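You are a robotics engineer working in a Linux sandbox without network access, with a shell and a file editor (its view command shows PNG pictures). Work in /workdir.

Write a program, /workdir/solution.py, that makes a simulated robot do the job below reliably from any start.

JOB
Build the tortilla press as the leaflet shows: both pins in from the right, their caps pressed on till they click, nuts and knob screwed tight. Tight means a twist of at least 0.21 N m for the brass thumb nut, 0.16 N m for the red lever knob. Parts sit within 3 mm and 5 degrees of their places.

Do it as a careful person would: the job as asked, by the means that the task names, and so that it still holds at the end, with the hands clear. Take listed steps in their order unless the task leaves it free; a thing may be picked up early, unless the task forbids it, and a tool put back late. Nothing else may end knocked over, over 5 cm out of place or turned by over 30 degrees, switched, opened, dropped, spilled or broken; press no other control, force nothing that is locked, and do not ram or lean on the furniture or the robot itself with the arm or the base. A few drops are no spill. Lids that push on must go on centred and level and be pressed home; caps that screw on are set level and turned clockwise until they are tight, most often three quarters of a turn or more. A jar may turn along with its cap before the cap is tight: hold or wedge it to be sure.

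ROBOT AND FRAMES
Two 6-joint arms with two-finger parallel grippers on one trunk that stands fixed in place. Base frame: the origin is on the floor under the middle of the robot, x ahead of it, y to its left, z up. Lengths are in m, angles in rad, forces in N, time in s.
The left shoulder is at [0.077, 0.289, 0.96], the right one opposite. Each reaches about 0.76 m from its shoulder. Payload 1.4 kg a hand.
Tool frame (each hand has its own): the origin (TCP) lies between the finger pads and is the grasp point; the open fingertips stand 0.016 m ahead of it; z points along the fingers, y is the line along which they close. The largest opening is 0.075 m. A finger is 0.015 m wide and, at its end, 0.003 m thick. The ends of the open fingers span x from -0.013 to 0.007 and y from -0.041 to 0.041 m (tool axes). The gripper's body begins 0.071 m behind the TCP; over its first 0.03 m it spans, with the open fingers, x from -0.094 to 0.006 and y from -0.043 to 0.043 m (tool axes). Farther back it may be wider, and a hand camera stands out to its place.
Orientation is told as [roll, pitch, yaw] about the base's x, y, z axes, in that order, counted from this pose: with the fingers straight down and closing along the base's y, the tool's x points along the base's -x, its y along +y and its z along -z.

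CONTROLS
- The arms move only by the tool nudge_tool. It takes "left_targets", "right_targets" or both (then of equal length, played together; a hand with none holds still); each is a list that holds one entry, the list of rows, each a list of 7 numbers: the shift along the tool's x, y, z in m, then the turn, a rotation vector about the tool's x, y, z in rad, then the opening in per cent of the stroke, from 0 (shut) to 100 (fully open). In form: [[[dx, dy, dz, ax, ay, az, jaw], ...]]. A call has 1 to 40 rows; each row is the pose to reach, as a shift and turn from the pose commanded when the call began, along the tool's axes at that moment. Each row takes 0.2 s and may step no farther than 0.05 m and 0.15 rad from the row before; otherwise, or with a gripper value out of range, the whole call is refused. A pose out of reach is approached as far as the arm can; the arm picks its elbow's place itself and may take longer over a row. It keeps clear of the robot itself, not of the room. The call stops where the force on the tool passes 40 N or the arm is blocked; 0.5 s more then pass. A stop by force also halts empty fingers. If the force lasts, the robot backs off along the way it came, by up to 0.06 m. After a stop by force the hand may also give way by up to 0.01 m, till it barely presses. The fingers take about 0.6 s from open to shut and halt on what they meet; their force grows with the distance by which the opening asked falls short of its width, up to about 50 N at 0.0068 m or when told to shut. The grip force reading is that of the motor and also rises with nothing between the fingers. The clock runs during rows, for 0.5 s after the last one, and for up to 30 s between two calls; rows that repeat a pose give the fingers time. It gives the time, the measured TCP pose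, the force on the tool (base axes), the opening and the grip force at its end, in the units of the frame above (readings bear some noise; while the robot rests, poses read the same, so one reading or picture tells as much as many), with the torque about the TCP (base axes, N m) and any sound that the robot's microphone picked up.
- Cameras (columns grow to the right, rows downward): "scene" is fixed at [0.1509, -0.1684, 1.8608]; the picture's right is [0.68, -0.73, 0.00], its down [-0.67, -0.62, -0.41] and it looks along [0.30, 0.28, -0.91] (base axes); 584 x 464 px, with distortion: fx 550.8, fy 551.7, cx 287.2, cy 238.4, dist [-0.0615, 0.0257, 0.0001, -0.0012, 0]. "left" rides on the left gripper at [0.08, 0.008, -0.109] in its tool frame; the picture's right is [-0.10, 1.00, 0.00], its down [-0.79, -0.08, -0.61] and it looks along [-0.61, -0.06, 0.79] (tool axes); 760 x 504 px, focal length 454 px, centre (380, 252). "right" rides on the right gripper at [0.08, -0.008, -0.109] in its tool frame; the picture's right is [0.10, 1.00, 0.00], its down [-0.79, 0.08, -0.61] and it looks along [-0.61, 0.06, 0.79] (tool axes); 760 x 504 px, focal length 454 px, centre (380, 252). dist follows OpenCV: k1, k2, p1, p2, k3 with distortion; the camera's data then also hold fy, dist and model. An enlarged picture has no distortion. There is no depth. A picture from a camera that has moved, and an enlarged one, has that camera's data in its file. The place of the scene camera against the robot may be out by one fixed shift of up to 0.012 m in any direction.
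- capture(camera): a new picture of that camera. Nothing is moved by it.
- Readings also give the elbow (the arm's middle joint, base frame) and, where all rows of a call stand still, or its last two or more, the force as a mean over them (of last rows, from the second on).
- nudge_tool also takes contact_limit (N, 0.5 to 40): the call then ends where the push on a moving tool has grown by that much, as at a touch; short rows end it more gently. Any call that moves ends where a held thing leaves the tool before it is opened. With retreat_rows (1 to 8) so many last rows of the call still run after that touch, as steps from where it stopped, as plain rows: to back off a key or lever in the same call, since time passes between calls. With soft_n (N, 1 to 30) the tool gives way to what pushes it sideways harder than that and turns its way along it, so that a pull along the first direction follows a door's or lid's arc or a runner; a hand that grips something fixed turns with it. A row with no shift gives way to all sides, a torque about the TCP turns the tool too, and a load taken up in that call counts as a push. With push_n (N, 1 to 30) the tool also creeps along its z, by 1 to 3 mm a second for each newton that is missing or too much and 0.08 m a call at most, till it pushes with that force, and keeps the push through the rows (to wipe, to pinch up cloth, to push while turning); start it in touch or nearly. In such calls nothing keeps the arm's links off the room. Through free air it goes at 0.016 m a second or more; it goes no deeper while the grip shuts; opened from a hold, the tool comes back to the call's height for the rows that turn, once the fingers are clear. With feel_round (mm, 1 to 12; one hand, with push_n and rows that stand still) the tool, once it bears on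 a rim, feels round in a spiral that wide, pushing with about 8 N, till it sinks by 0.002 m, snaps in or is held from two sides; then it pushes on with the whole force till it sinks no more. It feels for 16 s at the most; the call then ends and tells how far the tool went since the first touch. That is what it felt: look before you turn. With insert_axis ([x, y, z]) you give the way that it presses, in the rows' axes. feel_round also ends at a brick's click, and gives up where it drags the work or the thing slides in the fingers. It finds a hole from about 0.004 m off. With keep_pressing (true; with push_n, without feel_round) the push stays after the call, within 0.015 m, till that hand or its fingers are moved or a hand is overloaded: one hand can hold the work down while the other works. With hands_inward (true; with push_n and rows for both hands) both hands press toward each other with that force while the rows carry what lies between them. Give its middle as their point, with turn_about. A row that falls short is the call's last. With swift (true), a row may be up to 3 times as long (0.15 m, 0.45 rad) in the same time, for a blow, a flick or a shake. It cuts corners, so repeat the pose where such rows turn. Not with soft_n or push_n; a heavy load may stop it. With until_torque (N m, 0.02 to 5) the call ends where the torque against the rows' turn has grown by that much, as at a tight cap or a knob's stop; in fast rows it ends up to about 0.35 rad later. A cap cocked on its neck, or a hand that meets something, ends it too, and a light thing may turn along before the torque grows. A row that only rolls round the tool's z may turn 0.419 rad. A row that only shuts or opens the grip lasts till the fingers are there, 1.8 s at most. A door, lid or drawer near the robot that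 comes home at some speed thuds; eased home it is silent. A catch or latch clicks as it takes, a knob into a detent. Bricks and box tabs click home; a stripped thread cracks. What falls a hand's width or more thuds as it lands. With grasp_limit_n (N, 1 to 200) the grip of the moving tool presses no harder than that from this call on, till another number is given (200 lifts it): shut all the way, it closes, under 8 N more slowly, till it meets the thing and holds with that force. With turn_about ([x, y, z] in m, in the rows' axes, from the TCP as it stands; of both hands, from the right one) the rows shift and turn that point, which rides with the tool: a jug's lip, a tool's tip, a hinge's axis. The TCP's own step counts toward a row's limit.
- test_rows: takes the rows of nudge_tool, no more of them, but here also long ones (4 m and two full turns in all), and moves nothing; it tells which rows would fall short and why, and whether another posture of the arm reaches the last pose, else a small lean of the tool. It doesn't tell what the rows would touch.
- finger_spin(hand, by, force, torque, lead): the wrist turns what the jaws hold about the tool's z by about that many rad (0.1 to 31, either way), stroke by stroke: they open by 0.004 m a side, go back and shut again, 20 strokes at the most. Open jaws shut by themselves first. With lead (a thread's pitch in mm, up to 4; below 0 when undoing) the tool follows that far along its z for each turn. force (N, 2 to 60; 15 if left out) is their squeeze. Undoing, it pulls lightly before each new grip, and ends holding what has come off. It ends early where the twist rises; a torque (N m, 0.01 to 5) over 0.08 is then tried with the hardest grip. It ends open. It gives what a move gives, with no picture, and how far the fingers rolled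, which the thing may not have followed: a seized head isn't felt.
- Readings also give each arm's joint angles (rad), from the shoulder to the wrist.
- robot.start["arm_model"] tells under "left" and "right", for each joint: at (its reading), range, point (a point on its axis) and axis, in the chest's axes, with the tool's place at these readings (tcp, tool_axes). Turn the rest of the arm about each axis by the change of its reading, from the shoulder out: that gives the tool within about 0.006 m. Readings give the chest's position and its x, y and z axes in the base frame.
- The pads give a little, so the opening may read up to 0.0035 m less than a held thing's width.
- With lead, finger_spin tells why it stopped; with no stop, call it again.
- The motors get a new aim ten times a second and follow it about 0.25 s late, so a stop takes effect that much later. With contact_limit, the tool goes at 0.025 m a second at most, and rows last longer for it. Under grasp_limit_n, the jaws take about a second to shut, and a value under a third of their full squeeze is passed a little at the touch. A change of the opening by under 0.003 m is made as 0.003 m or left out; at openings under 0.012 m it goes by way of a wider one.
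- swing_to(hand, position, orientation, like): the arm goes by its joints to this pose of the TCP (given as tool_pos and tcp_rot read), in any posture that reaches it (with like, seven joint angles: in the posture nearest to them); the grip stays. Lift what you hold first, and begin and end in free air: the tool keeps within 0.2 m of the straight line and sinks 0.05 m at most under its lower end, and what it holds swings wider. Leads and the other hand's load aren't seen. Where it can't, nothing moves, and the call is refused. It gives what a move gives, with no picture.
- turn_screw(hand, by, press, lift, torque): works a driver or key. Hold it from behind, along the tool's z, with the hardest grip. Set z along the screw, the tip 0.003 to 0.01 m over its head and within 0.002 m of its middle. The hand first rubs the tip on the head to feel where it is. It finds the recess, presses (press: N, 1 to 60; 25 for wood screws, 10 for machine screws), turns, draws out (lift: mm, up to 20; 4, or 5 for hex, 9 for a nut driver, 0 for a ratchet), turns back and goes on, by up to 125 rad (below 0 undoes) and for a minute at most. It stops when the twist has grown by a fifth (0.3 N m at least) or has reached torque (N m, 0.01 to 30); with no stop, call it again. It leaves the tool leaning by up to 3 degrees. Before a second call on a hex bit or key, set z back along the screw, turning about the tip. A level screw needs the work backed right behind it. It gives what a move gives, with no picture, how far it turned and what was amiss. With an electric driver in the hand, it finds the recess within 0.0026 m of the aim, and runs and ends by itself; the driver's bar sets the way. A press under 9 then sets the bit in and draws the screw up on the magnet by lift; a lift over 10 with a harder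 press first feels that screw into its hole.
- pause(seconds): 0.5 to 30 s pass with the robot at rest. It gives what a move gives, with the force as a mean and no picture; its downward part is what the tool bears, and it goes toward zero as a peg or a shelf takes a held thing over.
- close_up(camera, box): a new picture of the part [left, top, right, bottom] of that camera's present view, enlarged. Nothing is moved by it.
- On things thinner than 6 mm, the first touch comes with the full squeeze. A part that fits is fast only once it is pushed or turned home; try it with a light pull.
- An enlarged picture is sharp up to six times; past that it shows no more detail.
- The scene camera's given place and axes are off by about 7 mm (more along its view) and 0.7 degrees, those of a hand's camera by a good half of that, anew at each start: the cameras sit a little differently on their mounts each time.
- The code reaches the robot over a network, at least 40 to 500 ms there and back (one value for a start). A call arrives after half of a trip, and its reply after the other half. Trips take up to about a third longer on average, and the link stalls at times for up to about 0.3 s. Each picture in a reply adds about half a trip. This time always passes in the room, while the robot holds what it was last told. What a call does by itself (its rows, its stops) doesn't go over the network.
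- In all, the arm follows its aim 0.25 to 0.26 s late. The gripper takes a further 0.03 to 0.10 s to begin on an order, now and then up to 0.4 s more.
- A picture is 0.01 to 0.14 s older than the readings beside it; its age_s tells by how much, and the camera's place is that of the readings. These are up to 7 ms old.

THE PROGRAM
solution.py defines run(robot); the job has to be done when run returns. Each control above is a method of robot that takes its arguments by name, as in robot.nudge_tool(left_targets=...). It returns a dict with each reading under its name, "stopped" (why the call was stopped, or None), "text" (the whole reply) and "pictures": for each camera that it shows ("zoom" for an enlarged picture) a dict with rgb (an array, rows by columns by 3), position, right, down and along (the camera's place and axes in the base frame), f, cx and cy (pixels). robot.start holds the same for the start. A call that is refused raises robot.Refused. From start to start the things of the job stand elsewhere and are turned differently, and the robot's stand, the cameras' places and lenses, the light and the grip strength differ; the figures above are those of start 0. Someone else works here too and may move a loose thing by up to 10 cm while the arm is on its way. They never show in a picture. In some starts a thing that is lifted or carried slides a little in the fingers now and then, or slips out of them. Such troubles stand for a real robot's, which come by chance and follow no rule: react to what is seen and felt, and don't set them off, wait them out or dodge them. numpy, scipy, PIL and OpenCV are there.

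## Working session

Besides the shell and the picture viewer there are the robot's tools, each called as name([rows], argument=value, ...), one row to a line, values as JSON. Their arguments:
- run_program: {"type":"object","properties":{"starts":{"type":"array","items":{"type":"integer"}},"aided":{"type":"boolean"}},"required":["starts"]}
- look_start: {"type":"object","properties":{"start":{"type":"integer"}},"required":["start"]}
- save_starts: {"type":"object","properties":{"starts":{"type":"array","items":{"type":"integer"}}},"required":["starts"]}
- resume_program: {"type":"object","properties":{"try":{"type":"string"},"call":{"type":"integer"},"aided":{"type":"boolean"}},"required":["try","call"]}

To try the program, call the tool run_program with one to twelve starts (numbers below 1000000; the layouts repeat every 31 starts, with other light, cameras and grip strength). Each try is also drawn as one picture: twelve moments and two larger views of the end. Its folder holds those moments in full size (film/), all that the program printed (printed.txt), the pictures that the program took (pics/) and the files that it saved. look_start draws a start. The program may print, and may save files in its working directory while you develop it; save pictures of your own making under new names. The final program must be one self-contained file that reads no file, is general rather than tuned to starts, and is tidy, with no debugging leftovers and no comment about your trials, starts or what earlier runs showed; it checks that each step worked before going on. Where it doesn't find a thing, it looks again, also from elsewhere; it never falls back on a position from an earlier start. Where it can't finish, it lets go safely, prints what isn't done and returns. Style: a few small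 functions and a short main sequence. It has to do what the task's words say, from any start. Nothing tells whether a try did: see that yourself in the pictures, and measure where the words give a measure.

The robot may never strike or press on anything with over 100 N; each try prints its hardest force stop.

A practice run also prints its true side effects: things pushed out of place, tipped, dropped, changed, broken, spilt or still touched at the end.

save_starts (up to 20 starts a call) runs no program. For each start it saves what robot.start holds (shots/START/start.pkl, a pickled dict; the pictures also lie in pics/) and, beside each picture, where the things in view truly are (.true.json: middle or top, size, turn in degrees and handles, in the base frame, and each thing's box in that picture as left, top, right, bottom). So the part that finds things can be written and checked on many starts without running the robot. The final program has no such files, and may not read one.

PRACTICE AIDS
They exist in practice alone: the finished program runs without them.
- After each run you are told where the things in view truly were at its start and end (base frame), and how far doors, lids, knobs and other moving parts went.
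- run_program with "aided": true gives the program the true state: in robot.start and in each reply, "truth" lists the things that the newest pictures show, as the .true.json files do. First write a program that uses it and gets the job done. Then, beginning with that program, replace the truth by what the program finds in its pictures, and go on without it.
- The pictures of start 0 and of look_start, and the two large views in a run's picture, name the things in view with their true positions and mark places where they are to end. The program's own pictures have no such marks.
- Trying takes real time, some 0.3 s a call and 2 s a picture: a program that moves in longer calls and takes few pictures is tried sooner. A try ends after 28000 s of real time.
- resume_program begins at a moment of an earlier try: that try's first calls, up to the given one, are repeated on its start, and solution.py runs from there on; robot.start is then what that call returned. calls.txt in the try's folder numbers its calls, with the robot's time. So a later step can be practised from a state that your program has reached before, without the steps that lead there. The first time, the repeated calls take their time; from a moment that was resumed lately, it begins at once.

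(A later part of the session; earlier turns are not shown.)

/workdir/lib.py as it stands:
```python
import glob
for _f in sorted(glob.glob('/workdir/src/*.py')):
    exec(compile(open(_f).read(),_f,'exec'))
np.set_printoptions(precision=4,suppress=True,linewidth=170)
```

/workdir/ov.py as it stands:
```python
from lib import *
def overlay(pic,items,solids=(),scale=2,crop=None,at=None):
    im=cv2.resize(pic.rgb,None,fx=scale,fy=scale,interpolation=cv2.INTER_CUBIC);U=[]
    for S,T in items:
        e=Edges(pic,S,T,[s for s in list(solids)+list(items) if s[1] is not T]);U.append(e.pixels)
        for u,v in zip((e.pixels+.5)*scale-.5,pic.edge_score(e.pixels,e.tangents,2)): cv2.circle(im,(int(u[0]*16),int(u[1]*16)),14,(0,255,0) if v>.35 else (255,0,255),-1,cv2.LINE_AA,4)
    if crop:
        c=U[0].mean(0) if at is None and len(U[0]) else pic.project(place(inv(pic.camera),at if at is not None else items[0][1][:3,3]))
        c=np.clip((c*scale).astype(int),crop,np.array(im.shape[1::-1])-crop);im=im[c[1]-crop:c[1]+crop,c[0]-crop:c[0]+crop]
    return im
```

```bash
cd /workdir; cat src/k_join.py; cat build.py; cat dev.py; cat tr.sh; cat ed.py
```

```text
# ---------------------------------------------------------------- joining the parts

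class Seat:
    """The place of a part on its mate, with the most force that it may take to get it there."""

    def __init__(self, part, mate, local, force, short=0.):
        self.part, self.mate, self.local, self.force = part, mate, local @ pose(short * Z), force
        self.entry = part.kind.entry - short

    def short(self, height):
        return Seat(self.part, self.mate, self.local, self.force, height)

    def pose(self, height=0.):
        return self.mate.pose @ self.local @ pose(height * Z)

    def tool(self, height, aside=(0, 0)):
        return self.pose(height) @ pose([*aside, 0]) @ inv(self.part.local)

    def lead(self):
        """The held part's leading point, in the tool's axes."""
        return place(self.part.local, self.part.kind.lead)

    def offset(self):
        """Where the part's leading point is, counted from where it belongs."""
        return place(inv(self.pose()) @ self.part.pose, self.part.kind.lead) - self.part.kind.lead

    def match(self):
        """Gives the seat that like turn about its axis which the part has."""
        kind, T = self.part.kind, inv(self.pose()) @ self.part.pose
        roll, step = np.arctan2(T[1, 0], T[0, 0]), 2 * np.pi / len(kind.likes)
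        self.local = self.local @ spin(Z, roll if kind.is_round else round(roll / step) * step)

    def holds(self, height, play=.004):
        """Whether the part sits squarely in its seat, at most this far from home."""
        if not (self.part.known and self.mate.known):
            return False
        self.match()
        offset, turn = self.offset(), twist(inv(self.pose()) @ self.part.pose)[3:]
        return -.004 < offset[2] < height and norm(offset[:2]) < play and norm(turn) < (9 if self.part.kind.is_round else 4) * DEG

    def entered(self):
        return self.holds(self.entry - .004)

    def push(self, force):
        return wrench(place(self.part.pose, self.part.kind.centre), -force * self.pose()[:3, 2])

    def stations(self, cell, arms, entry, grasps=None):
        """A function that gives the stations at this seat, as if some parts were not there."""
        poses = [self.pose(height) for height in np.linspace(entry, 0, 3 + int(entry / .07))]
        return lambda *ignored: [Station(arm, self.part.kind, poses, cell.obstacles(self.part, *ignored), BOARD + .003,
                                         grasps, self.force) for arm in arms]


def watch(cell, arm, seat, axis):
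    """Sets the free hand's camera to watch the held part meet its mate, across one of the seat's axes."""
    watcher, part = arm.partner, seat.part
    focus = place(seat.pose(seat.entry), part.kind.lead)
    sweeps = [solid for h in (0, seat.entry / 2) for solid in arm_solids(arm.side, joints_for(arm.side, seat.tool(h)), .075)]
    subjects = [(part.kind.shape, seat.pose(seat.entry + .004)), (seat.mate.kind.shape, seat.mate.pose)]
    return watcher if aim_camera(cell, watcher, focus, subjects, .3, 0, seat.pose()[:3, axis], sweeps) else None


def approach(cell, arm, seat, watcher, gap, aside=(0, 0)):
    """Looks at the held part and its mate, then brings the part in line, a gap short of the mate."""
    seen = see_load(cell, arm)
    seen += look(cell, watcher, seat.part, focus=place(arm.pose, seat.lead())) if watcher else []
    if not set(seen) & set(cell.built):
        raise Trouble("the press is not where it was")
    T = seat.tool(seat.entry + gap, aside)
    if clearance(arm, joints_for(arm.side, T), arm.width, cell.obstacles()).min() < -.004:
        raise Trouble(f"the {seat.part.name} sits badly in the fingers")
    arm.settle(T, MM, seat.lead())


def align(cell, arm, seat):
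    """Lines the held part up with its seat as seen from two sides; gives the arm that watches it."""
    approach(cell, arm, seat, watch(cell, arm, seat, 0), .01)
    watcher = watch(cell, arm, seat, 1)
    approach(cell, arm, seat, watcher, .006)
    return watcher


def drive(arm, seat, aside=(0, 0), most=None):
    """Pushes the held part toward home in short steps, harder where it sticks; tells whether it got there."""
    force, free = 0, arm.torque
    while (height := seat.offset()[2]) > .0008:
        entering = height > seat.entry - .004
        if height > seat.entry - .03 and not force:
            arm.steer(seat.tool(height, aside), seat.lead())
        step = min(height + .001, .003 if entering else .006)
        arm.follow([joints_for(arm.side, seat.tool(height - step, aside))], push=seat.push(force))
        check_load(arm, .1)
        if entering and norm(arm.torque - free) > .3:
            return False
        if height - seat.offset()[2] > .3 * step:
            force = max(force - 1, 0)
        elif force >= (2 if entering else most or seat.force):
            return height < .0025
        else:
            force += 1 + force // 3
    return True


def peck(cell, arm, seat, watcher, most=None):
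    """Tries to get the held part into its seat, a little to the side where it does not go in at once."""
    for aside in np.array([(0, 0), (0, 0), (0, 1), (1, 0), (0, -1), (-1, 0)]) * MM:
        approach(cell, arm, seat, watcher, .004, aside)
        drive(arm, seat, aside, most)
        cell.base.doubt([.7, .7, 0], [0, 0, .3])
        check_load(arm, .5)
        see_load(cell, arm)
        if seat.offset()[2] < .002 or seat.offset()[2] < seat.entry - .004 and drive(arm, seat, aside, most):
            return True
        arm.move(seat.tool(seat.entry + .006), .008)
        check_load(arm, .5)
    return False


def bring(cell, seat, arms):
    """Clears the way to a seat and brings the part before it; gives the arm that holds it."""
    stations = seat.stations(cell, arms, seat.entry + .02)
    make_room(cell, seat.part, stations)
    goal = fetch(cell, seat.part, stations())
    seat.local = seat.local @ carry(cell, goal)
    return goal.arm


def place_part(cell, seat):
    arm = bring(cell, seat, cell.arms)
    if not any(peck(cell, arm, seat, align(cell, arm, seat)) for _ in range(2)):
        raise Trouble(f"the {seat.part.name} does not go into its place")
    let_go(cell, arm, seat.mate)


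def regrasp(cell, seat, arms, force=200):
    """Grips a part that sticks in its seat, in a way that lets the hand get it home; a pin by its head."""
    kind = seat.part.kind
    seat.match()
    stations = seat.stations(cell, arms, max(seat.offset()[2], 0), HEAD_GRASPS if kind is LONG_PIN else None)()
    _, plan, grasps = best_plan([(0, [[station]]) for station in stations])
    if plan is None:
        raise Trouble(f"the {seat.part.name} is out of reach")
    station, g = plan[1][0][0], grasps[0]
    take_hold(cell, station.arm, seat.part, station.grasps[g], kind.likes[station.best_like(g)], force)
    return station.arm


def fit_pin(cell, seat):
    """The long pin is carried by its shaft, where it balances, and gripped anew for the second half of its way."""
    if not seat.entered():
        place_part(cell, seat.short(.085 * (seat.part.kind is LONG_PIN)))
    if seat.offset()[2] > .002:
        arm = regrasp(cell, seat, cell.arms)
        take_over(arm, seat.part)
        see_load(cell, arm)
        drive(arm, seat)
        let_go(cell, arm, seat.mate)


def press_together(cell, arm, seat):
    """Presses the cap on ever harder till it clicks, with the other hand pushing back on the pin."""
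    brace, stay, force = arm.partner, arm.partner.joints, 0
    while force < seat.force and cell.clicks() == cell.caps():
        force += 3
        brace.follow([stay] * 2, push=-seat.push(force))
        arm.follow([joints_for(arm.side, seat.tool(seat.offset()[2] - MM))] * 2, push=seat.push(force))
    for force in range(force - 4, -4, -4):
        for hand, way in ((arm, 1), (brace, -1)):
            hand.follow([hand.joints], push=seat.push(way * max(force, 0)))


def fit_cap(cell, seat):
    pin = Seat(seat.mate, seat.mate.parent, seat.mate.local, seat.force)
    arm = cell.arms[int(cell.base.pose[1, 1] < 0)]
    make_room(cell, pin.part, pin.stations(cell, [arm.partner], 0, HEAD_GRASPS))
    if seat.entered():
        take_over(regrasp(cell, seat, [arm]), seat.part)
    else:
        align(cell, bring(cell, seat, [arm]), seat)
    regrasp(cell, pin, [arm.partner])
    if not (seat.entered() or peck(cell, arm, seat.short(.003), None, 4)):
        raise Trouble(f"the {seat.part.name} does not go on its pin")
    press_together(cell, arm, seat)
    let_go(cell, arm, seat.mate)
    let_go(cell, arm.partner)
    if cell.clicks() == cell.caps():
        raise Trouble(f"the {seat.part.name} has not clicked")


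def free_turn(cell, arm, seat, way):
    """How far the hand can turn round a part in its seat, from where it first gripped it."""
    angles = way * np.arange(45) * .08
    q = joints_for(arm.side, seat.part.pose @ spin(Z, angles) @ arm.grasp.tool)
    gaps = clearance(arm, q, arm.grasp.width + .008, cell.obstacles(seat.part) + arm.partner.solids()).min(1)
    free = (room(q - arm.errors[0]) > .13) & (gaps > min(gaps[0], 0) - .0005)
    return angles[np.argmin(np.r_[free[1:], False])]


def stroke(cell, arm, seat, force):
    """Opens the fingers, goes back, grips with some force and turns clockwise. Gives the turn and the last twist."""
    part, first, last = seat.part, free_turn(cell, arm, seat, 1), free_turn(cell, arm, seat, -1)
    now = twist(inv(part.pose) @ arm.pose @ inv(arm.grasp.tool))[5]
    now = first - (first + .5 - now) % (2 * np.pi) + .5
    back, forth = (np.linspace(a, b, int(abs(a - b) / .12) + 2) for a, b in ((now, first), (first, last)))
    poses = spin(Z, np.r_[now, back, first, first, forth])
    poses[-len(forth):, 2, 3] = (forth - first) * PITCH / (2 * np.pi) - np.linspace(0, .0012, len(forth))
    jaws = np.r_[arm.jaw, [arm.grasp.width + .008] * (len(back) + 1), [0] * (len(forth) + 1)]
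    arm.follow(joints_for(arm.side, part.pose @ poses @ arm.grasp.tool), jaws, rest=3, grasp_limit_n=force)
    if abs(arm.width - arm.grasp.width + .001) > .004:
        raise Trouble(f"the fingers have lost the {part.name}")
    return first - last, arm.torque @ seat.pose()[:3, 2]


def screw_on(cell, seat):
    """Turns in a light grip, which slips before the thread can strip, and grips harder till the twist is enough."""
    part, need = seat.part, seat.part.kind.torque
    if not seat.entered():
        place_part(cell, seat.short(.008))
        part.doubt([0, 0, 2], 0)
    force, turned, twists = 1.3 * need / part.kind.grasps[0].width, 0, [0]
    arm = regrasp(cell, seat, cell.arms, force)
    while min(twists[-2:]) < 1.5 * need + .05:
        if turned > 60 or force > 60:
            raise Trouble(f"the {part.name} does not get tight")
        turn, twisted = stroke(cell, arm, seat, force)
        turned += max(turn, .5)
        twists.append(twisted)
        sunk = min(turn * PITCH / (2 * np.pi), max(seat.offset()[2], 0))
        part.attach(seat.mate, seat.pose(seat.offset()[2] - sunk), spread([.3, .3, .5], .3))
        if len(twists) % 4 == 2:
            look(cell, arm, part)
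        if twisted < 1.5 * need + .05 and (twisted > .12 or seat.offset()[2] < MM):
            force *= 1.25
    let_go(cell, arm)
"""build.py -> final; build.py dev [key=value ...] [extra.py] -> traced"""
import glob,sys
s='\n'.join(open(f).read().strip('\n')+'\n\n' for f in sorted(glob.glob('/workdir/src/*.py'))).rstrip('\n')+'\n'
if sys.argv[1:]:
    cfg={a.split('=')[0]:(int(v) if (v:=a.split('=')[1]).isdigit() else v) for a in sys.argv[1:] if '=' in a}
    s+=f'\n\nCONFIG={cfg!r}\n'+open('/workdir/dev.py').read()
    for f in sys.argv[1:]:
        if f.endswith('.py'): s+='\n\n'+open(f).read()
open('/workdir/solution.py','w').write(s)
print(len(s.splitlines()),'lines')
# ======== development tracing (never in the final file)
import pickle,time,os,sys,json,traceback,io
np.set_printoptions(precision=1,suppress=True,linewidth=200,floatmode='fixed')
NAMES={'press base':['base'],'pressing plate':['plate'],'pressure block':['block'],'lever fork':['fork'],'press lever':['lever'],'long pin':['long pin'],'short pin':['short pin'],'red pin cap':['first cap','second cap'],'brass thumb nut':['first nut','second nut'],'red lever knob':['knob']}
class Dev: n=0;t=0;depth=0;cell=None;looks=[];out=None;truth={};calls=[];robot=None
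def log(*a):
    Dev.out.write(f"{Dev.n:4d} {Dev.t:6.1f} "+' '*Dev.depth+' '.join(str(x) for x in a)+'\n');Dev.out.flush()
def things_of(t,T):
    if isinstance(t,dict):
        if 'name' in t: T.append(t)
        else:
            for v in t.values(): things_of(v,T)
    elif isinstance(t,list):
        for v in t: things_of(v,T)
    return T
class Spy:
    def __init__(s,robot): s.robot=robot;s.start=robot.start;s.Refused=robot.Refused
    def __getattr__(s,name):
        if name.startswith('__'): raise AttributeError(name)
        def call(**k):
            try: r=getattr(s.robot,name)(**k)
            except s.robot.Refused as e: Dev.n+=1;log('REFUSED',name,e);raise
            Dev.n+=1;Dev.t=r.get('time',Dev.t);Dev.truth=things_of(r.get('truth'),[]) or Dev.truth
            Dev.calls.append((Dev.n,name,k,{a:b for a,b in r.items() if a not in('pictures','truth')}))
            if name in('capture','close_up'):
                Dev.pic=(Dev.n,r['pictures'][k['camera'] if name=='capture' else 'zoom']);Dev.saved=False
            else:
                side=k.get('hand') or [a for a in('left','right') if a+'_targets' in k][0] if name!='pause' else 'left'
                rows=len(k[side+'_targets'][0]) if side+'_targets' in k else ''
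                extra=[l for l in r['text'].splitlines() if not l.startswith(('time','left_','right_','chest','left joints','right joints'))]
                log('.',name[:5],side[0],rows,{a:b for a,b in k.items() if a not in('left_targets','right_targets','hand','position','like','orientation')} or '',
                    f"w{r[side+'_grip_width']*1e3:.1f} g{r[side+'_gripper_force']} F{r.get(side+'_mean force',r[side+'_contact_force'])} T{r[side+'_wrist_torque']}",'STOP '+str(r['stopped']) if r['stopped'] else '',*extra)
            return r
        return call
def truth_error(part):
    ts=[t for t in Dev.truth if part.name in NAMES.get(t['name'],())]
    if not ts or not part.known: return ''
    t=min(ts,key=lambda t:norm(part.middle-t['centre']))
    return f"err{(part.middle-t['centre'])*1e3} true tilt {t['tilt']} yaw {t['yaw']}"
def statics():
    out={}
    for k,v in globals().items():
        if isinstance(v,(Kind,Shape)): out[k]=v
        if isinstance(v,Kind): out[k+'.shape']=v.shape
        if isinstance(v,dict) and k.isupper():
            for i,x in enumerate(v.values()):
                if isinstance(x,Shape): out[f'{k}.{i}']=x
    out.update({k:globals()[k] for k in('Cell','Arm','Thing','Belief','Grasp','Seat')})
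    return out
class Saver(pickle.Pickler):
    def persistent_id(s,o):
        if isinstance(o,Spy): return 'robot'
        if isinstance(o,(Kind,Shape,type)): return next((k for k,v in statics().items() if v is o),None)
class Loader(pickle.Unpickler):
    def persistent_load(s,k): return Dev.robot if k=='robot' else statics()[k]
def checkpoint(tag):
    for arm in Dev.cell.arms: arm.reply={k:v for k,v in arm.reply.items() if k not in('pictures','truth')}
    with open(f'cp_{Dev.n}.pkl','wb') as f: Saver(f).dump((Dev.n,Dev.cell))
    log('== checkpoint',tag)
def short(x):
    if isinstance(x,Thing): return x.name
    if isinstance(x,Arm): return x.side
    if isinstance(x,Seat): return 'seat of '+x.part.name
    if isinstance(x,(bool,np.bool_,int,str)) or x is None: return str(x)
    if isinstance(x,float): return f'{x:.4g}'
    if isinstance(x,Station): return f'station({x.arm.side})'
    if isinstance(x,(list,tuple)) and len(x)<5: return '['+','.join(short(y) for y in x)+']'
    return ''
def traced(name,cp=False):
    f=globals()[name]
    def g(*a,**k):
        if cp and Dev.cell: checkpoint(name)
        log('>',name,*[short(x) for x in a if short(x)]);Dev.depth+=1;t0=time.process_time()
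        try: r=f(*a,**k)
        except Trouble as e: Dev.depth-=1;log('<',name,'TROUBLE',e);raise
        Dev.depth-=1
        seat=next((x for x in a if isinstance(x,Seat)),None)
        note=f'offset {seat.offset()*1e3} turn {twist(inv(seat.pose())@seat.part.pose)[3:]/DEG}' if seat and seat.part.known else ''
        if r is not None or note or time.process_time()-t0>3: log('<',name,short(r),note,f'cpu {time.process_time()-t0:.0f}')
        return r
    globals()[name]=g
for _n in 'fetch insert regrasp survey hunt search inspect plan_fetch take_hold pick_up carry let_go put_down make_room watch press_together align drive park way_round press_cap screw_down verify recover tighten'.split():
    if _n in globals(): traced(_n)
for _n in 'place_part fit_pin fit_cap screw_on peck stroke set_aside free_hands locate'.split(): traced(_n)
traced('do_step',True);STEPS=[(*s[:4],globals()[s[4].__name__ if 0 else n]) for s,n in zip(STEPS,[s[4].__name__ for s in STEPS])]
_print=print
def print(*a): log('PRINT',*a);_print(*a)
_track=track
def track(cell,arm,picture,thing,shape=None):
    before=inv(arm.camera.pose)@thing.pose
    fit=_track(cell,arm,picture,thing,shape)
    if not Dev.saved:
        Dev.saved=True;cv2.imwrite(f'p{Dev.pic[0]}.jpg',picture.rgb[...,::-1],[1,95])
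    if thing.kind:
        Dev.looks.append(dict(n=Dev.pic[0],f=picture.f,c=picture.centre,camera=arm.camera.pose,name=thing.name,pose=thing.pose,fit=fit.pose,good=fit.good,tool=arm.pose,width=arm.width,all={p.name:p.pose for p in cell.parts.values() if p.known},truth=Dev.truth))
        if fit.count>=20: log('see' if fit.good else 'NOT',arm.side[0],thing.name,f'n{fit.count} sh{fit.share:.2f} m{fit.merit:.2f}',fit.change[:3]*1e3,fit.change[3:]/DEG,truth_error(thing))
    return fit
_settle=Arm.settle
def settle(self,T,within,point=(0,0,.01)):
    _settle(self,T,within,point);log(f'settled {self.miss(T,point)*1e3:.1f}')
Arm.settle=settle
_Cell=Cell.__init__
def init(self,robot):
    _Cell(self,robot);Dev.cell=self
    if CONFIG.get('cp'):
        Dev.n,cell=Loader(open('/workdir/runs/'+CONFIG['cp'],'rb')).load()
        self.__dict__.update(cell.__dict__);self.arms[0].partner,self.arms[1].partner=self.arms[::-1]
        for a in self.arms: a.__dict__.setdefault('clicks',.5)
Cell.__init__=init
_run=run
def run(robot):
    global survey
    Dev.out=open('trace.txt','w');Dev.robot=Spy(robot)
    if CONFIG.get('cp'): survey=lambda cell:None
    if CONFIG.get('steps'): del STEPS[CONFIG['steps']:]
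    try: (globals().get('experiment') or _run)(Dev.robot)
    except Exception: log(traceback.format_exc());print(traceback.format_exc()[-600:])
    checkpoint('end');pickle.dump(Dev.looks,open('looks.pkl','wb'));pickle.dump(Dev.calls,open('calls.pkl','wb'))
    print('calls',Dev.n,'time',Dev.t,'cpu',round(time.process_time()))
#!/bin/bash
# tr.sh RUN FROM TO [grep -v pattern]
awk -v a=$2 -v b=$3 '($1~/^[0-9]+$/ && $1>=a && $1<=b) || /^[A-Za-z<].*(Error|Trouble)/' /workdir/runs/$1*/trace.txt | grep -v -E "${4:-^$}" | sed -e 's/true tilt/t/; s/  */ /g; s/, /,/g; s/ cpu [0-9]*//; s/ None//; s/nudge //' | cut -c1-${W:-150}
def sub(f,a,b):
    f=glob.glob(f'/workdir/src/{f}_*.py')[0] if len(f)==1 else f
    s=open(f).read();assert s.count(a)>=1,(f,a);open(f,'w').write(s.replace(a,b,1))
def put(f,start,end,text):
    f=glob.glob(f'/workdir/src/{f}_*.py')[0]
    s=open(f).read();a=s.index(start);b=s.index(end,a+1) if end else len(s);open(f,'w').write(s[:a]+text+s[b:])
import glob
```

```bash
cd /workdir; cat src/e_view.py; cat show.py cp.py
```

```text
# ---------------------------------------------------------------- pictures

class View:
    size, f, centre = np.array([760, 504]), 453.5, np.array([380, 252])

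    def __init__(self, camera):
        self.camera = camera

    def project(self, points):
        return points[..., :2] / np.maximum(points[..., 2:], .01) * self.f + self.centre

    def inside(self, pixels):
        return ((pixels > 3) & (pixels < self.size - 4)).all(-1)


class Picture(View):
    BINS = 8

    def __init__(self, data, camera):
        self.rgb, self.f, self.centre = data["rgb"], data["f"], np.array([data["cx"], data["cy"]])
        self.size, self.camera, self.maps = np.array(self.rgb.shape[1::-1]), camera, {}
        self.soft = cv2.GaussianBlur(self.rgb.astype(np.float32) + 30, (0, 0), .8)
        self.free, self.blockers = np.ones(self.size[::-1] + 2, np.uint8), []

    def blank(self, solids, margin):
        """Strikes out the places where these solids show, so that nothing else is found there."""
        self.blockers += solids
        for shape, T in solids:
            for corners in shape.solids:
                points = place(inv(self.camera) @ T, corners)
                if points[:, 2].min() > .01:
                    rim = cv2.convexHull(np.int32(self.project(points) + 1.5))
                    cv2.fillConvexPoly(self.free, rim, 0)
                    cv2.polylines(self.free, [rim], True, 0, margin)

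    def index(self, pixels):
        at = np.clip(pixels + 1.5, 0, self.size + 1).astype(int)
        return at[..., 1], at[..., 0]

    def edge_maps(self, blur):
        """For each direction, how near an edge of that direction is, less what is usual thereabouts."""
        if 0 not in self.maps:
            gx, gy = (cv2.Sobel(np.log(self.soft), cv2.CV_32F, dx, 1 - dx, scale=1 / 8) for dx in (1, 0))
            xx, yy, xy = (cv2.GaussianBlur((a * b).sum(2), (0, 0), 1) for a, b in ((gx, gx), (gy, gy), (gx, gy)))
            power, angle = np.hypot(xx - yy, 2 * xy), np.arctan2(2 * xy, xx - yy)
            power = 120 * power / (power + .035 ** 2)
            self.ridges = np.argwhere((power > 40) & ((power == cv2.dilate(power, np.ones((1, 3)))) | (power == cv2.dilate(power, np.ones((3, 1))))))
            self.angle = cv2.phase(*(cv2.GaussianBlur(a, (0, 0), 2) for a in (xx - yy, 2 * xy))) / 2
            self.maps[0] = [np.uint8(power * np.maximum(np.cos(angle - k * 2 * np.pi / self.BINS), 0) ** 3)
                            for k in range(self.BINS)]
        if blur not in self.maps:
            disc = cv2.getStructuringElement(cv2.MORPH_ELLIPSE, (2 * (blur // 2) + 1,) * 2)
            near = [cv2.GaussianBlur(cv2.dilate(m, disc), (0, 0), blur / 2) for m in self.maps[0]]
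            self.maps[blur] = np.array([np.pad(np.int8(m) - np.int8(cv2.blur(m, (41, 41)) // 2), 1) for m in near])
        return self.maps[blur]

    def edge_score(self, pixels, tangents, blur):
        k = np.round(np.arctan2(tangents[..., 0], -tangents[..., 1]) * self.BINS / np.pi).astype(int) % self.BINS
        return self.edge_maps(blur)[(k, *self.index(pixels))] * np.float32(1 / 120)

    def edges_on_levels(self, heights):
        """Random points of the picture's edges, and the headings there, were they to lie at these heights."""
        self.edge_maps(2)
        ridges = self.ridges[self.free[self.index(self.ridges[:, ::-1])] > 0]
        rows, columns = ridges[RANDOM.integers(0, len(ridges), len(heights))].T
        angles, ends = self.angle[rows, columns], []
        for k in (0, 1):
            rays = np.c_[(np.c_[columns - k * np.sin(angles), rows + k * np.cos(angles)] - self.centre) / self.f, 1 + 0 * rows] @ self.camera[:3, :3].T
            ends.append(self.camera[:2, 3] + rays[:, :2] * ((heights - self.camera[2, 3]) / np.minimum(rays[:, 2], -.01))[:, None])
        return ends[0], np.arctan2(*(ends[1] - ends[0]).T[::-1])

    def paint_score(self, pixels, paint):
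        """How well the colours at these pixels agree with a paint (logs of red over green and green over blue)."""
        if tuple(paint) not in self.maps:
            tint = -np.diff(np.log(np.maximum(self.soft - 22, 1)), axis=2)
            miss = norm(tint - np.clip(tint @ paint / (paint @ paint), .55, 1.3)[..., None] * paint)
            self.maps[tuple(paint)] = np.pad(np.uint8(255 * np.exp(-.5 * (miss / (.1 + .07 * norm(paint))) ** 2)), 1)
        return (self.maps[tuple(paint)] * self.free)[self.index(pixels)].mean(-1) / 255

    def edges_near(self, pixels, normals, reach=5):
        """Offsets along each normal, and the weight of the edge found there, if any."""
        steps = np.arange(-reach - 1.5, reach + 2, .5)
        profile = 0
        for k in (-1.5, 0, 1.5):
            at = (pixels + k * normals[:, ::-1] * [1, -1])[:, None] + normals[:, None] * steps[:, None]
            profile += cv2.remap(self.soft, np.float32(at), None, cv2.INTER_CUBIC, borderMode=cv2.BORDER_REPLICATE) / 3
        slope = norm(profile[:, 2:] - profile[:, :-2])
        a, b, c = slope[:, :-2], slope[:, 1:-1], slope[:, 2:]
        peak = (b > a) & (b >= c)
        offsets = steps[2:-2] + np.where(peak, .25 * (c - a) / np.maximum(2 * b - a - c, 1e-9), 0)
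        contrast = b / profile[:, 2:-2].mean(2)
        return offsets, peak * contrast ** 2 / (contrast ** 2 + .04 ** 2)


def unhidden(points, eye, solids):
    """Which points the eye sees past the solids, each a shape and its pose."""
    free = np.ones(len(points), bool)
    for shape, T in solids:
        to_middle = place(T, shape.middle) - eye
        near = free & (norm(np.cross(unit(points - eye), to_middle)) < shape.radius)
        if near.any():
            free[near] = ~shape.hides(place(inv(T), points[near]), place(inv(T), eye))
    return free


class Edges:
    """The visible edges of a shape in a picture, and how they move with a change of its pose."""

    def __init__(self, picture, shape, T, solids):
        eye, seen = picture.camera[:3, 3], inv(picture.camera) @ T
        at, along, weights = shape.outline(place(inv(T), eye))
        p = place(seen, at)
        tangents = (picture.project(place(seen, at + along * 1e-4)) - picture.project(p)) * 1e4
        keep = picture.inside(picture.project(p)) & (p[:, 2] > .03) & (norm(tangents) * p[:, 2] > .25 * picture.f)
        keep[keep] = unhidden(place(T, at[keep]), eye, [(shape, T), *solids])
        self.at, p, self.tangents, self.weights = at[keep], p[keep], unit(tangents[keep]), weights[keep]
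        self.pixels, self.normals, self.scale = picture.project(p), self.tangents[:, ::-1] * [1, -1], picture.f / p[:, 2]
        rates = ((self.normals @ np.eye(2, 3) - np.outer((self.normals * p[:, :2]).sum(1) / p[:, 2], Z))
                 * self.scale[:, None]) @ seen[:3, :3]
        self.rates = np.c_[rates, np.cross(self.at, rates)]
        self.seen, self.shown = seen, self.weights.sum() / weights[~shape.hides(at, place(inv(T), eye))].sum().clip(.1)


def sample(weights, count):
    return np.searchsorted(np.cumsum(weights), (np.arange(count) + .5) / count * weights.sum())


def swarm(score, members, blurs, elite=40):
    """Breeds the members toward a better score, on ever sharper edge maps."""
    least = members.std(0) * .015
    for blur in blurs:
        best = members[np.argsort(-score(members, blur))[:elite]]
        steps = (best[RANDOM.integers(0, elite, 700)] - best[RANDOM.integers(0, elite, 700)]) * .45
        members = np.r_[best, best[RANDOM.integers(0, elite, 700)] + steps + RANDOM.normal(size=steps.shape) * least]
    return members[0]


def rough_fit(picture, edges, prior):
    """The change of pose, drawn from the prior, that best lays the edges on those of the picture."""
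    pick = sample(edges.weights, 220)
    root = np.linalg.cholesky(prior + np.eye(6) * 1e-12)
    at = edges.at[pick]
    moves = np.array([np.broadcast_to(axis, at.shape) for axis in np.eye(3)] + [np.cross(axis, at) for axis in np.eye(3)])
    p = place(edges.seen, at)
    flow = (picture.project(p + 1e-4 * moves @ edges.seen[:3, :3].T) - edges.pixels[pick]) * 1e4
    flow = np.float32(root.T @ flow.reshape(6, -1))
    doubt = np.sqrt(np.mean(np.sum((edges.rates[pick] @ root) ** 2, axis=1)))

    def score(members, blur):
        pixels = np.float32(edges.pixels[pick]) + (np.float32(members) @ flow).reshape(len(members), -1, 2)
        return picture.edge_score(pixels, edges.tangents[pick], blur).mean(1) - .003 * (members ** 2).sum(1)

    blurs = [blur for blur in (14, 8, 8, 4, 4) if blur < 2 * doubt] + [2, 2]
    return root @ swarm(score, RANDOM.normal(size=(500 * len(blurs), 6)), blurs)


class Fit:
    """A shape fitted to a picture, starting from a pose and the covariance of that pose."""

    def __init__(self, picture, shape, T, prior, solids):
        self.change, self.share, self.merit, self.pose, self.good = np.zeros(6), 0., 0., T, False
        weight = inv(prior + np.eye(6) * 1e-12)
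        for width in (None, 2, 1.3, 1):
            edges = Edges(picture, shape, nudged(T, self.change), solids)
            self.count = len(edges.at)
            if self.count < 20:
                return
            if width is None:
                self.change = rough_fit(picture, edges, prior)
            else:
                self.refine(picture, edges, weight, width)
        self.scores = picture.edge_score(edges.pixels, edges.tangents, 2)
        self.pose, self.edges, self.merit = nudged(T, self.change), edges, np.average(self.scores, weights=edges.weights)
        self.good = self.share > .42 and self.merit > .33

    def evidence(self):
        """What the fit tells, allowing for small faults of the model, which upset the distance the most."""
        middle = self.edges.at.mean(0)
        ray = middle - inv(self.edges.seen)[:3, 3]
        A = adjoint(frame(middle, ray + [.01, .02, .03], ray))
        damping = inv(np.eye(6) + self.info @ A @ spread([.15, .15, 7 * norm(ray)], .15) @ A.T)
        return damping @ self.info, damping @ self.pull

    def refine(self, picture, edges, weight, width):
        offsets, strengths = picture.edges_near(edges.pixels, edges.normals)
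        width = width * np.maximum(1, edges.scale[:, None] * .3 * MM)
        trust = min(.25, 40 / len(offsets)) / (.4 ** 2 + (edges.scale * .2 * MM) ** 2)
        step = np.zeros(6)
        for _ in range(6):
            likely = strengths * np.exp(-.5 * ((offsets - (edges.rates @ step)[:, None]) / width) ** 2)
            total = likely.sum(1) + 1e-9
            found, matched = (likely * offsets).sum(1) / total, total / (total + .25)
            weighted = edges.rates.T * matched * trust
            self.info = weighted @ edges.rates
            self.pull = weighted @ found + self.info @ self.change
            step = np.linalg.solve(self.info + weight, self.pull) - self.change
        self.change = self.change + step
        self.share = matched.mean()


def candidates(picture, kind, rest, allowed):
    """Poses on the table at which the part's top edges and colour best agree with the picture."""
    to_camera = inv(picture.camera)
    rest = pose(-place(rest, kind.shape.middle) * [1, 1, 0] + Z * (BOARD - .002)) @ rest
    eye = place(inv(rest), Z * 9)
    at, along, weights = kind.shape.outline(eye)
    seen = ~kind.shape.hides(at, eye) & (abs(along @ rest[2, :3]) < .9)
    at, along = place(rest, at[seen]), along[seen] @ rest[:3, :3].T
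    pick = np.unique(sample(weights[seen], 90))
    core = place(rest, kind.core[:12])
    points = np.float32(np.r_[at[pick], at[pick] + along[pick] * MM, core])

    def poses(members):
        T = spin(Z, members[:, 2])
        T[:, :2, 3] = members[:, :2]
        return T

    def score(members, blur):
        first, second, inner = np.split(picture.project(place(np.float32(to_camera @ poses(members)), points)),
                                        [len(pick), 2 * len(pick)], axis=1)
        return picture.edge_score(first, second - first, blur).mean(1) + .25 * picture.paint_score(inner, kind.paint)

    k = RANDOM.integers(0, len(at), 120000)
    spots, headings = picture.edges_on_levels(at[k, 2])
    turns = headings - np.arctan2(along[k, 1], along[k, 0]) + np.pi * (k % 2)
    members = np.c_[spots - (spin(Z, turns) @ np.c_[at[k], 0 * k, ][..., None])[:, :2, 0], turns]
    members = members[allowed(members[:, :2])]
    members = members[picture.paint_score(picture.project(place(to_camera @ poses(members), core[:6])), kind.paint) > .15][:10000]
    steps = np.array([.004, .004, .004 / kind.shape.radius])
    for blur, kept in ((8, 50), (4, 30), (4, 15), (4, 8), (2, 4), (2, 3)):
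        if len(members):
            best = distinct(members[np.argsort(-score(members, blur))], steps * 3, kept)
            moves = spin(Z, best[:, 2])[:, :3, :3] @ (RANDOM.normal(size=(60, *best.shape)) * steps * blur / 8)[..., None]
            moves[:20] = np.stack([np.cos(best[:, 2]), np.sin(best[:, 2]), 0 * best[:, 2]], 1)[..., None] * RANDOM.normal(size=(20, len(best), 1, 1)) * kind.shape.radius / 4
            moves[:5, :, 2] = np.pi
            members = np.r_[best, best + [0, 0, np.pi], (best + moves[..., 0]).reshape(-1, 3)]
    return poses(members[:3]) @ rest


def distinct(ranked, apart, count):
    best = []
    while len(ranked) and len(best) < count:
        best.append(ranked[0])
        ranked = ranked[(abs(wrap(ranked - ranked[0])) > apart).any(1)]
    return np.array(best)

"""show.py RUN n[:crop] ... : overlays of tracked parts on the pictures of these calls -> /tmp/m.png"""
from ov import *
from mont import mont
import sys,pickle
run=glob.glob('/workdir/runs/'+sys.argv[1]+'*')[0];looks=pickle.load(open(run+'/looks.pkl','rb'));K=dict(PARTS);ims=[]
for a in sys.argv[2:]:
    n,_,name=a.partition(':');raw=n.endswith('r');n=int(n.rstrip('r'));L=[l for l in looks if l['n']==n];l=L[-1]
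    pic=Picture(dict(rgb=cv2.imread(f'{run}/p{n}.jpg')[...,::-1].copy(),f=l['f'],cx=l['c'][0],cy=l['c'][1]),l['camera'])
    names=list(dict.fromkeys(x['name'] for x in L[::-1]));items=[] if raw else [(K[m].shape,l['all'][m]) for m in names]
    name=name.replace('_',' ')
    at=place(l['all'][name],K[name].lead) if name else None
    im=overlay(pic,items,hand_solids(l['tool'],l['width'])[1:],2 if name else 1,250 if name else None,at)
    im=np.ascontiguousarray(im);cv2.putText(im,str(n),(5,20),0,.7,(255,255,0),2);ims.append(im)
mont(ims,min(len(ims),3 if ims[0].shape[1]<600 else 2))
from lib import *
import pickle,sys
CONFIG={}
_src=open('/workdir/dev.py').read()
exec(_src[:_src.index('def short')])
def load_cp(run,n):
    return Loader(open(glob.glob(f'/workdir/runs/{run}*')[0]+f'/cp_{n}.pkl','rb')).load()[1]
np.set_printoptions(precision=3,suppress=True,linewidth=170,floatmode='maxprec')
```

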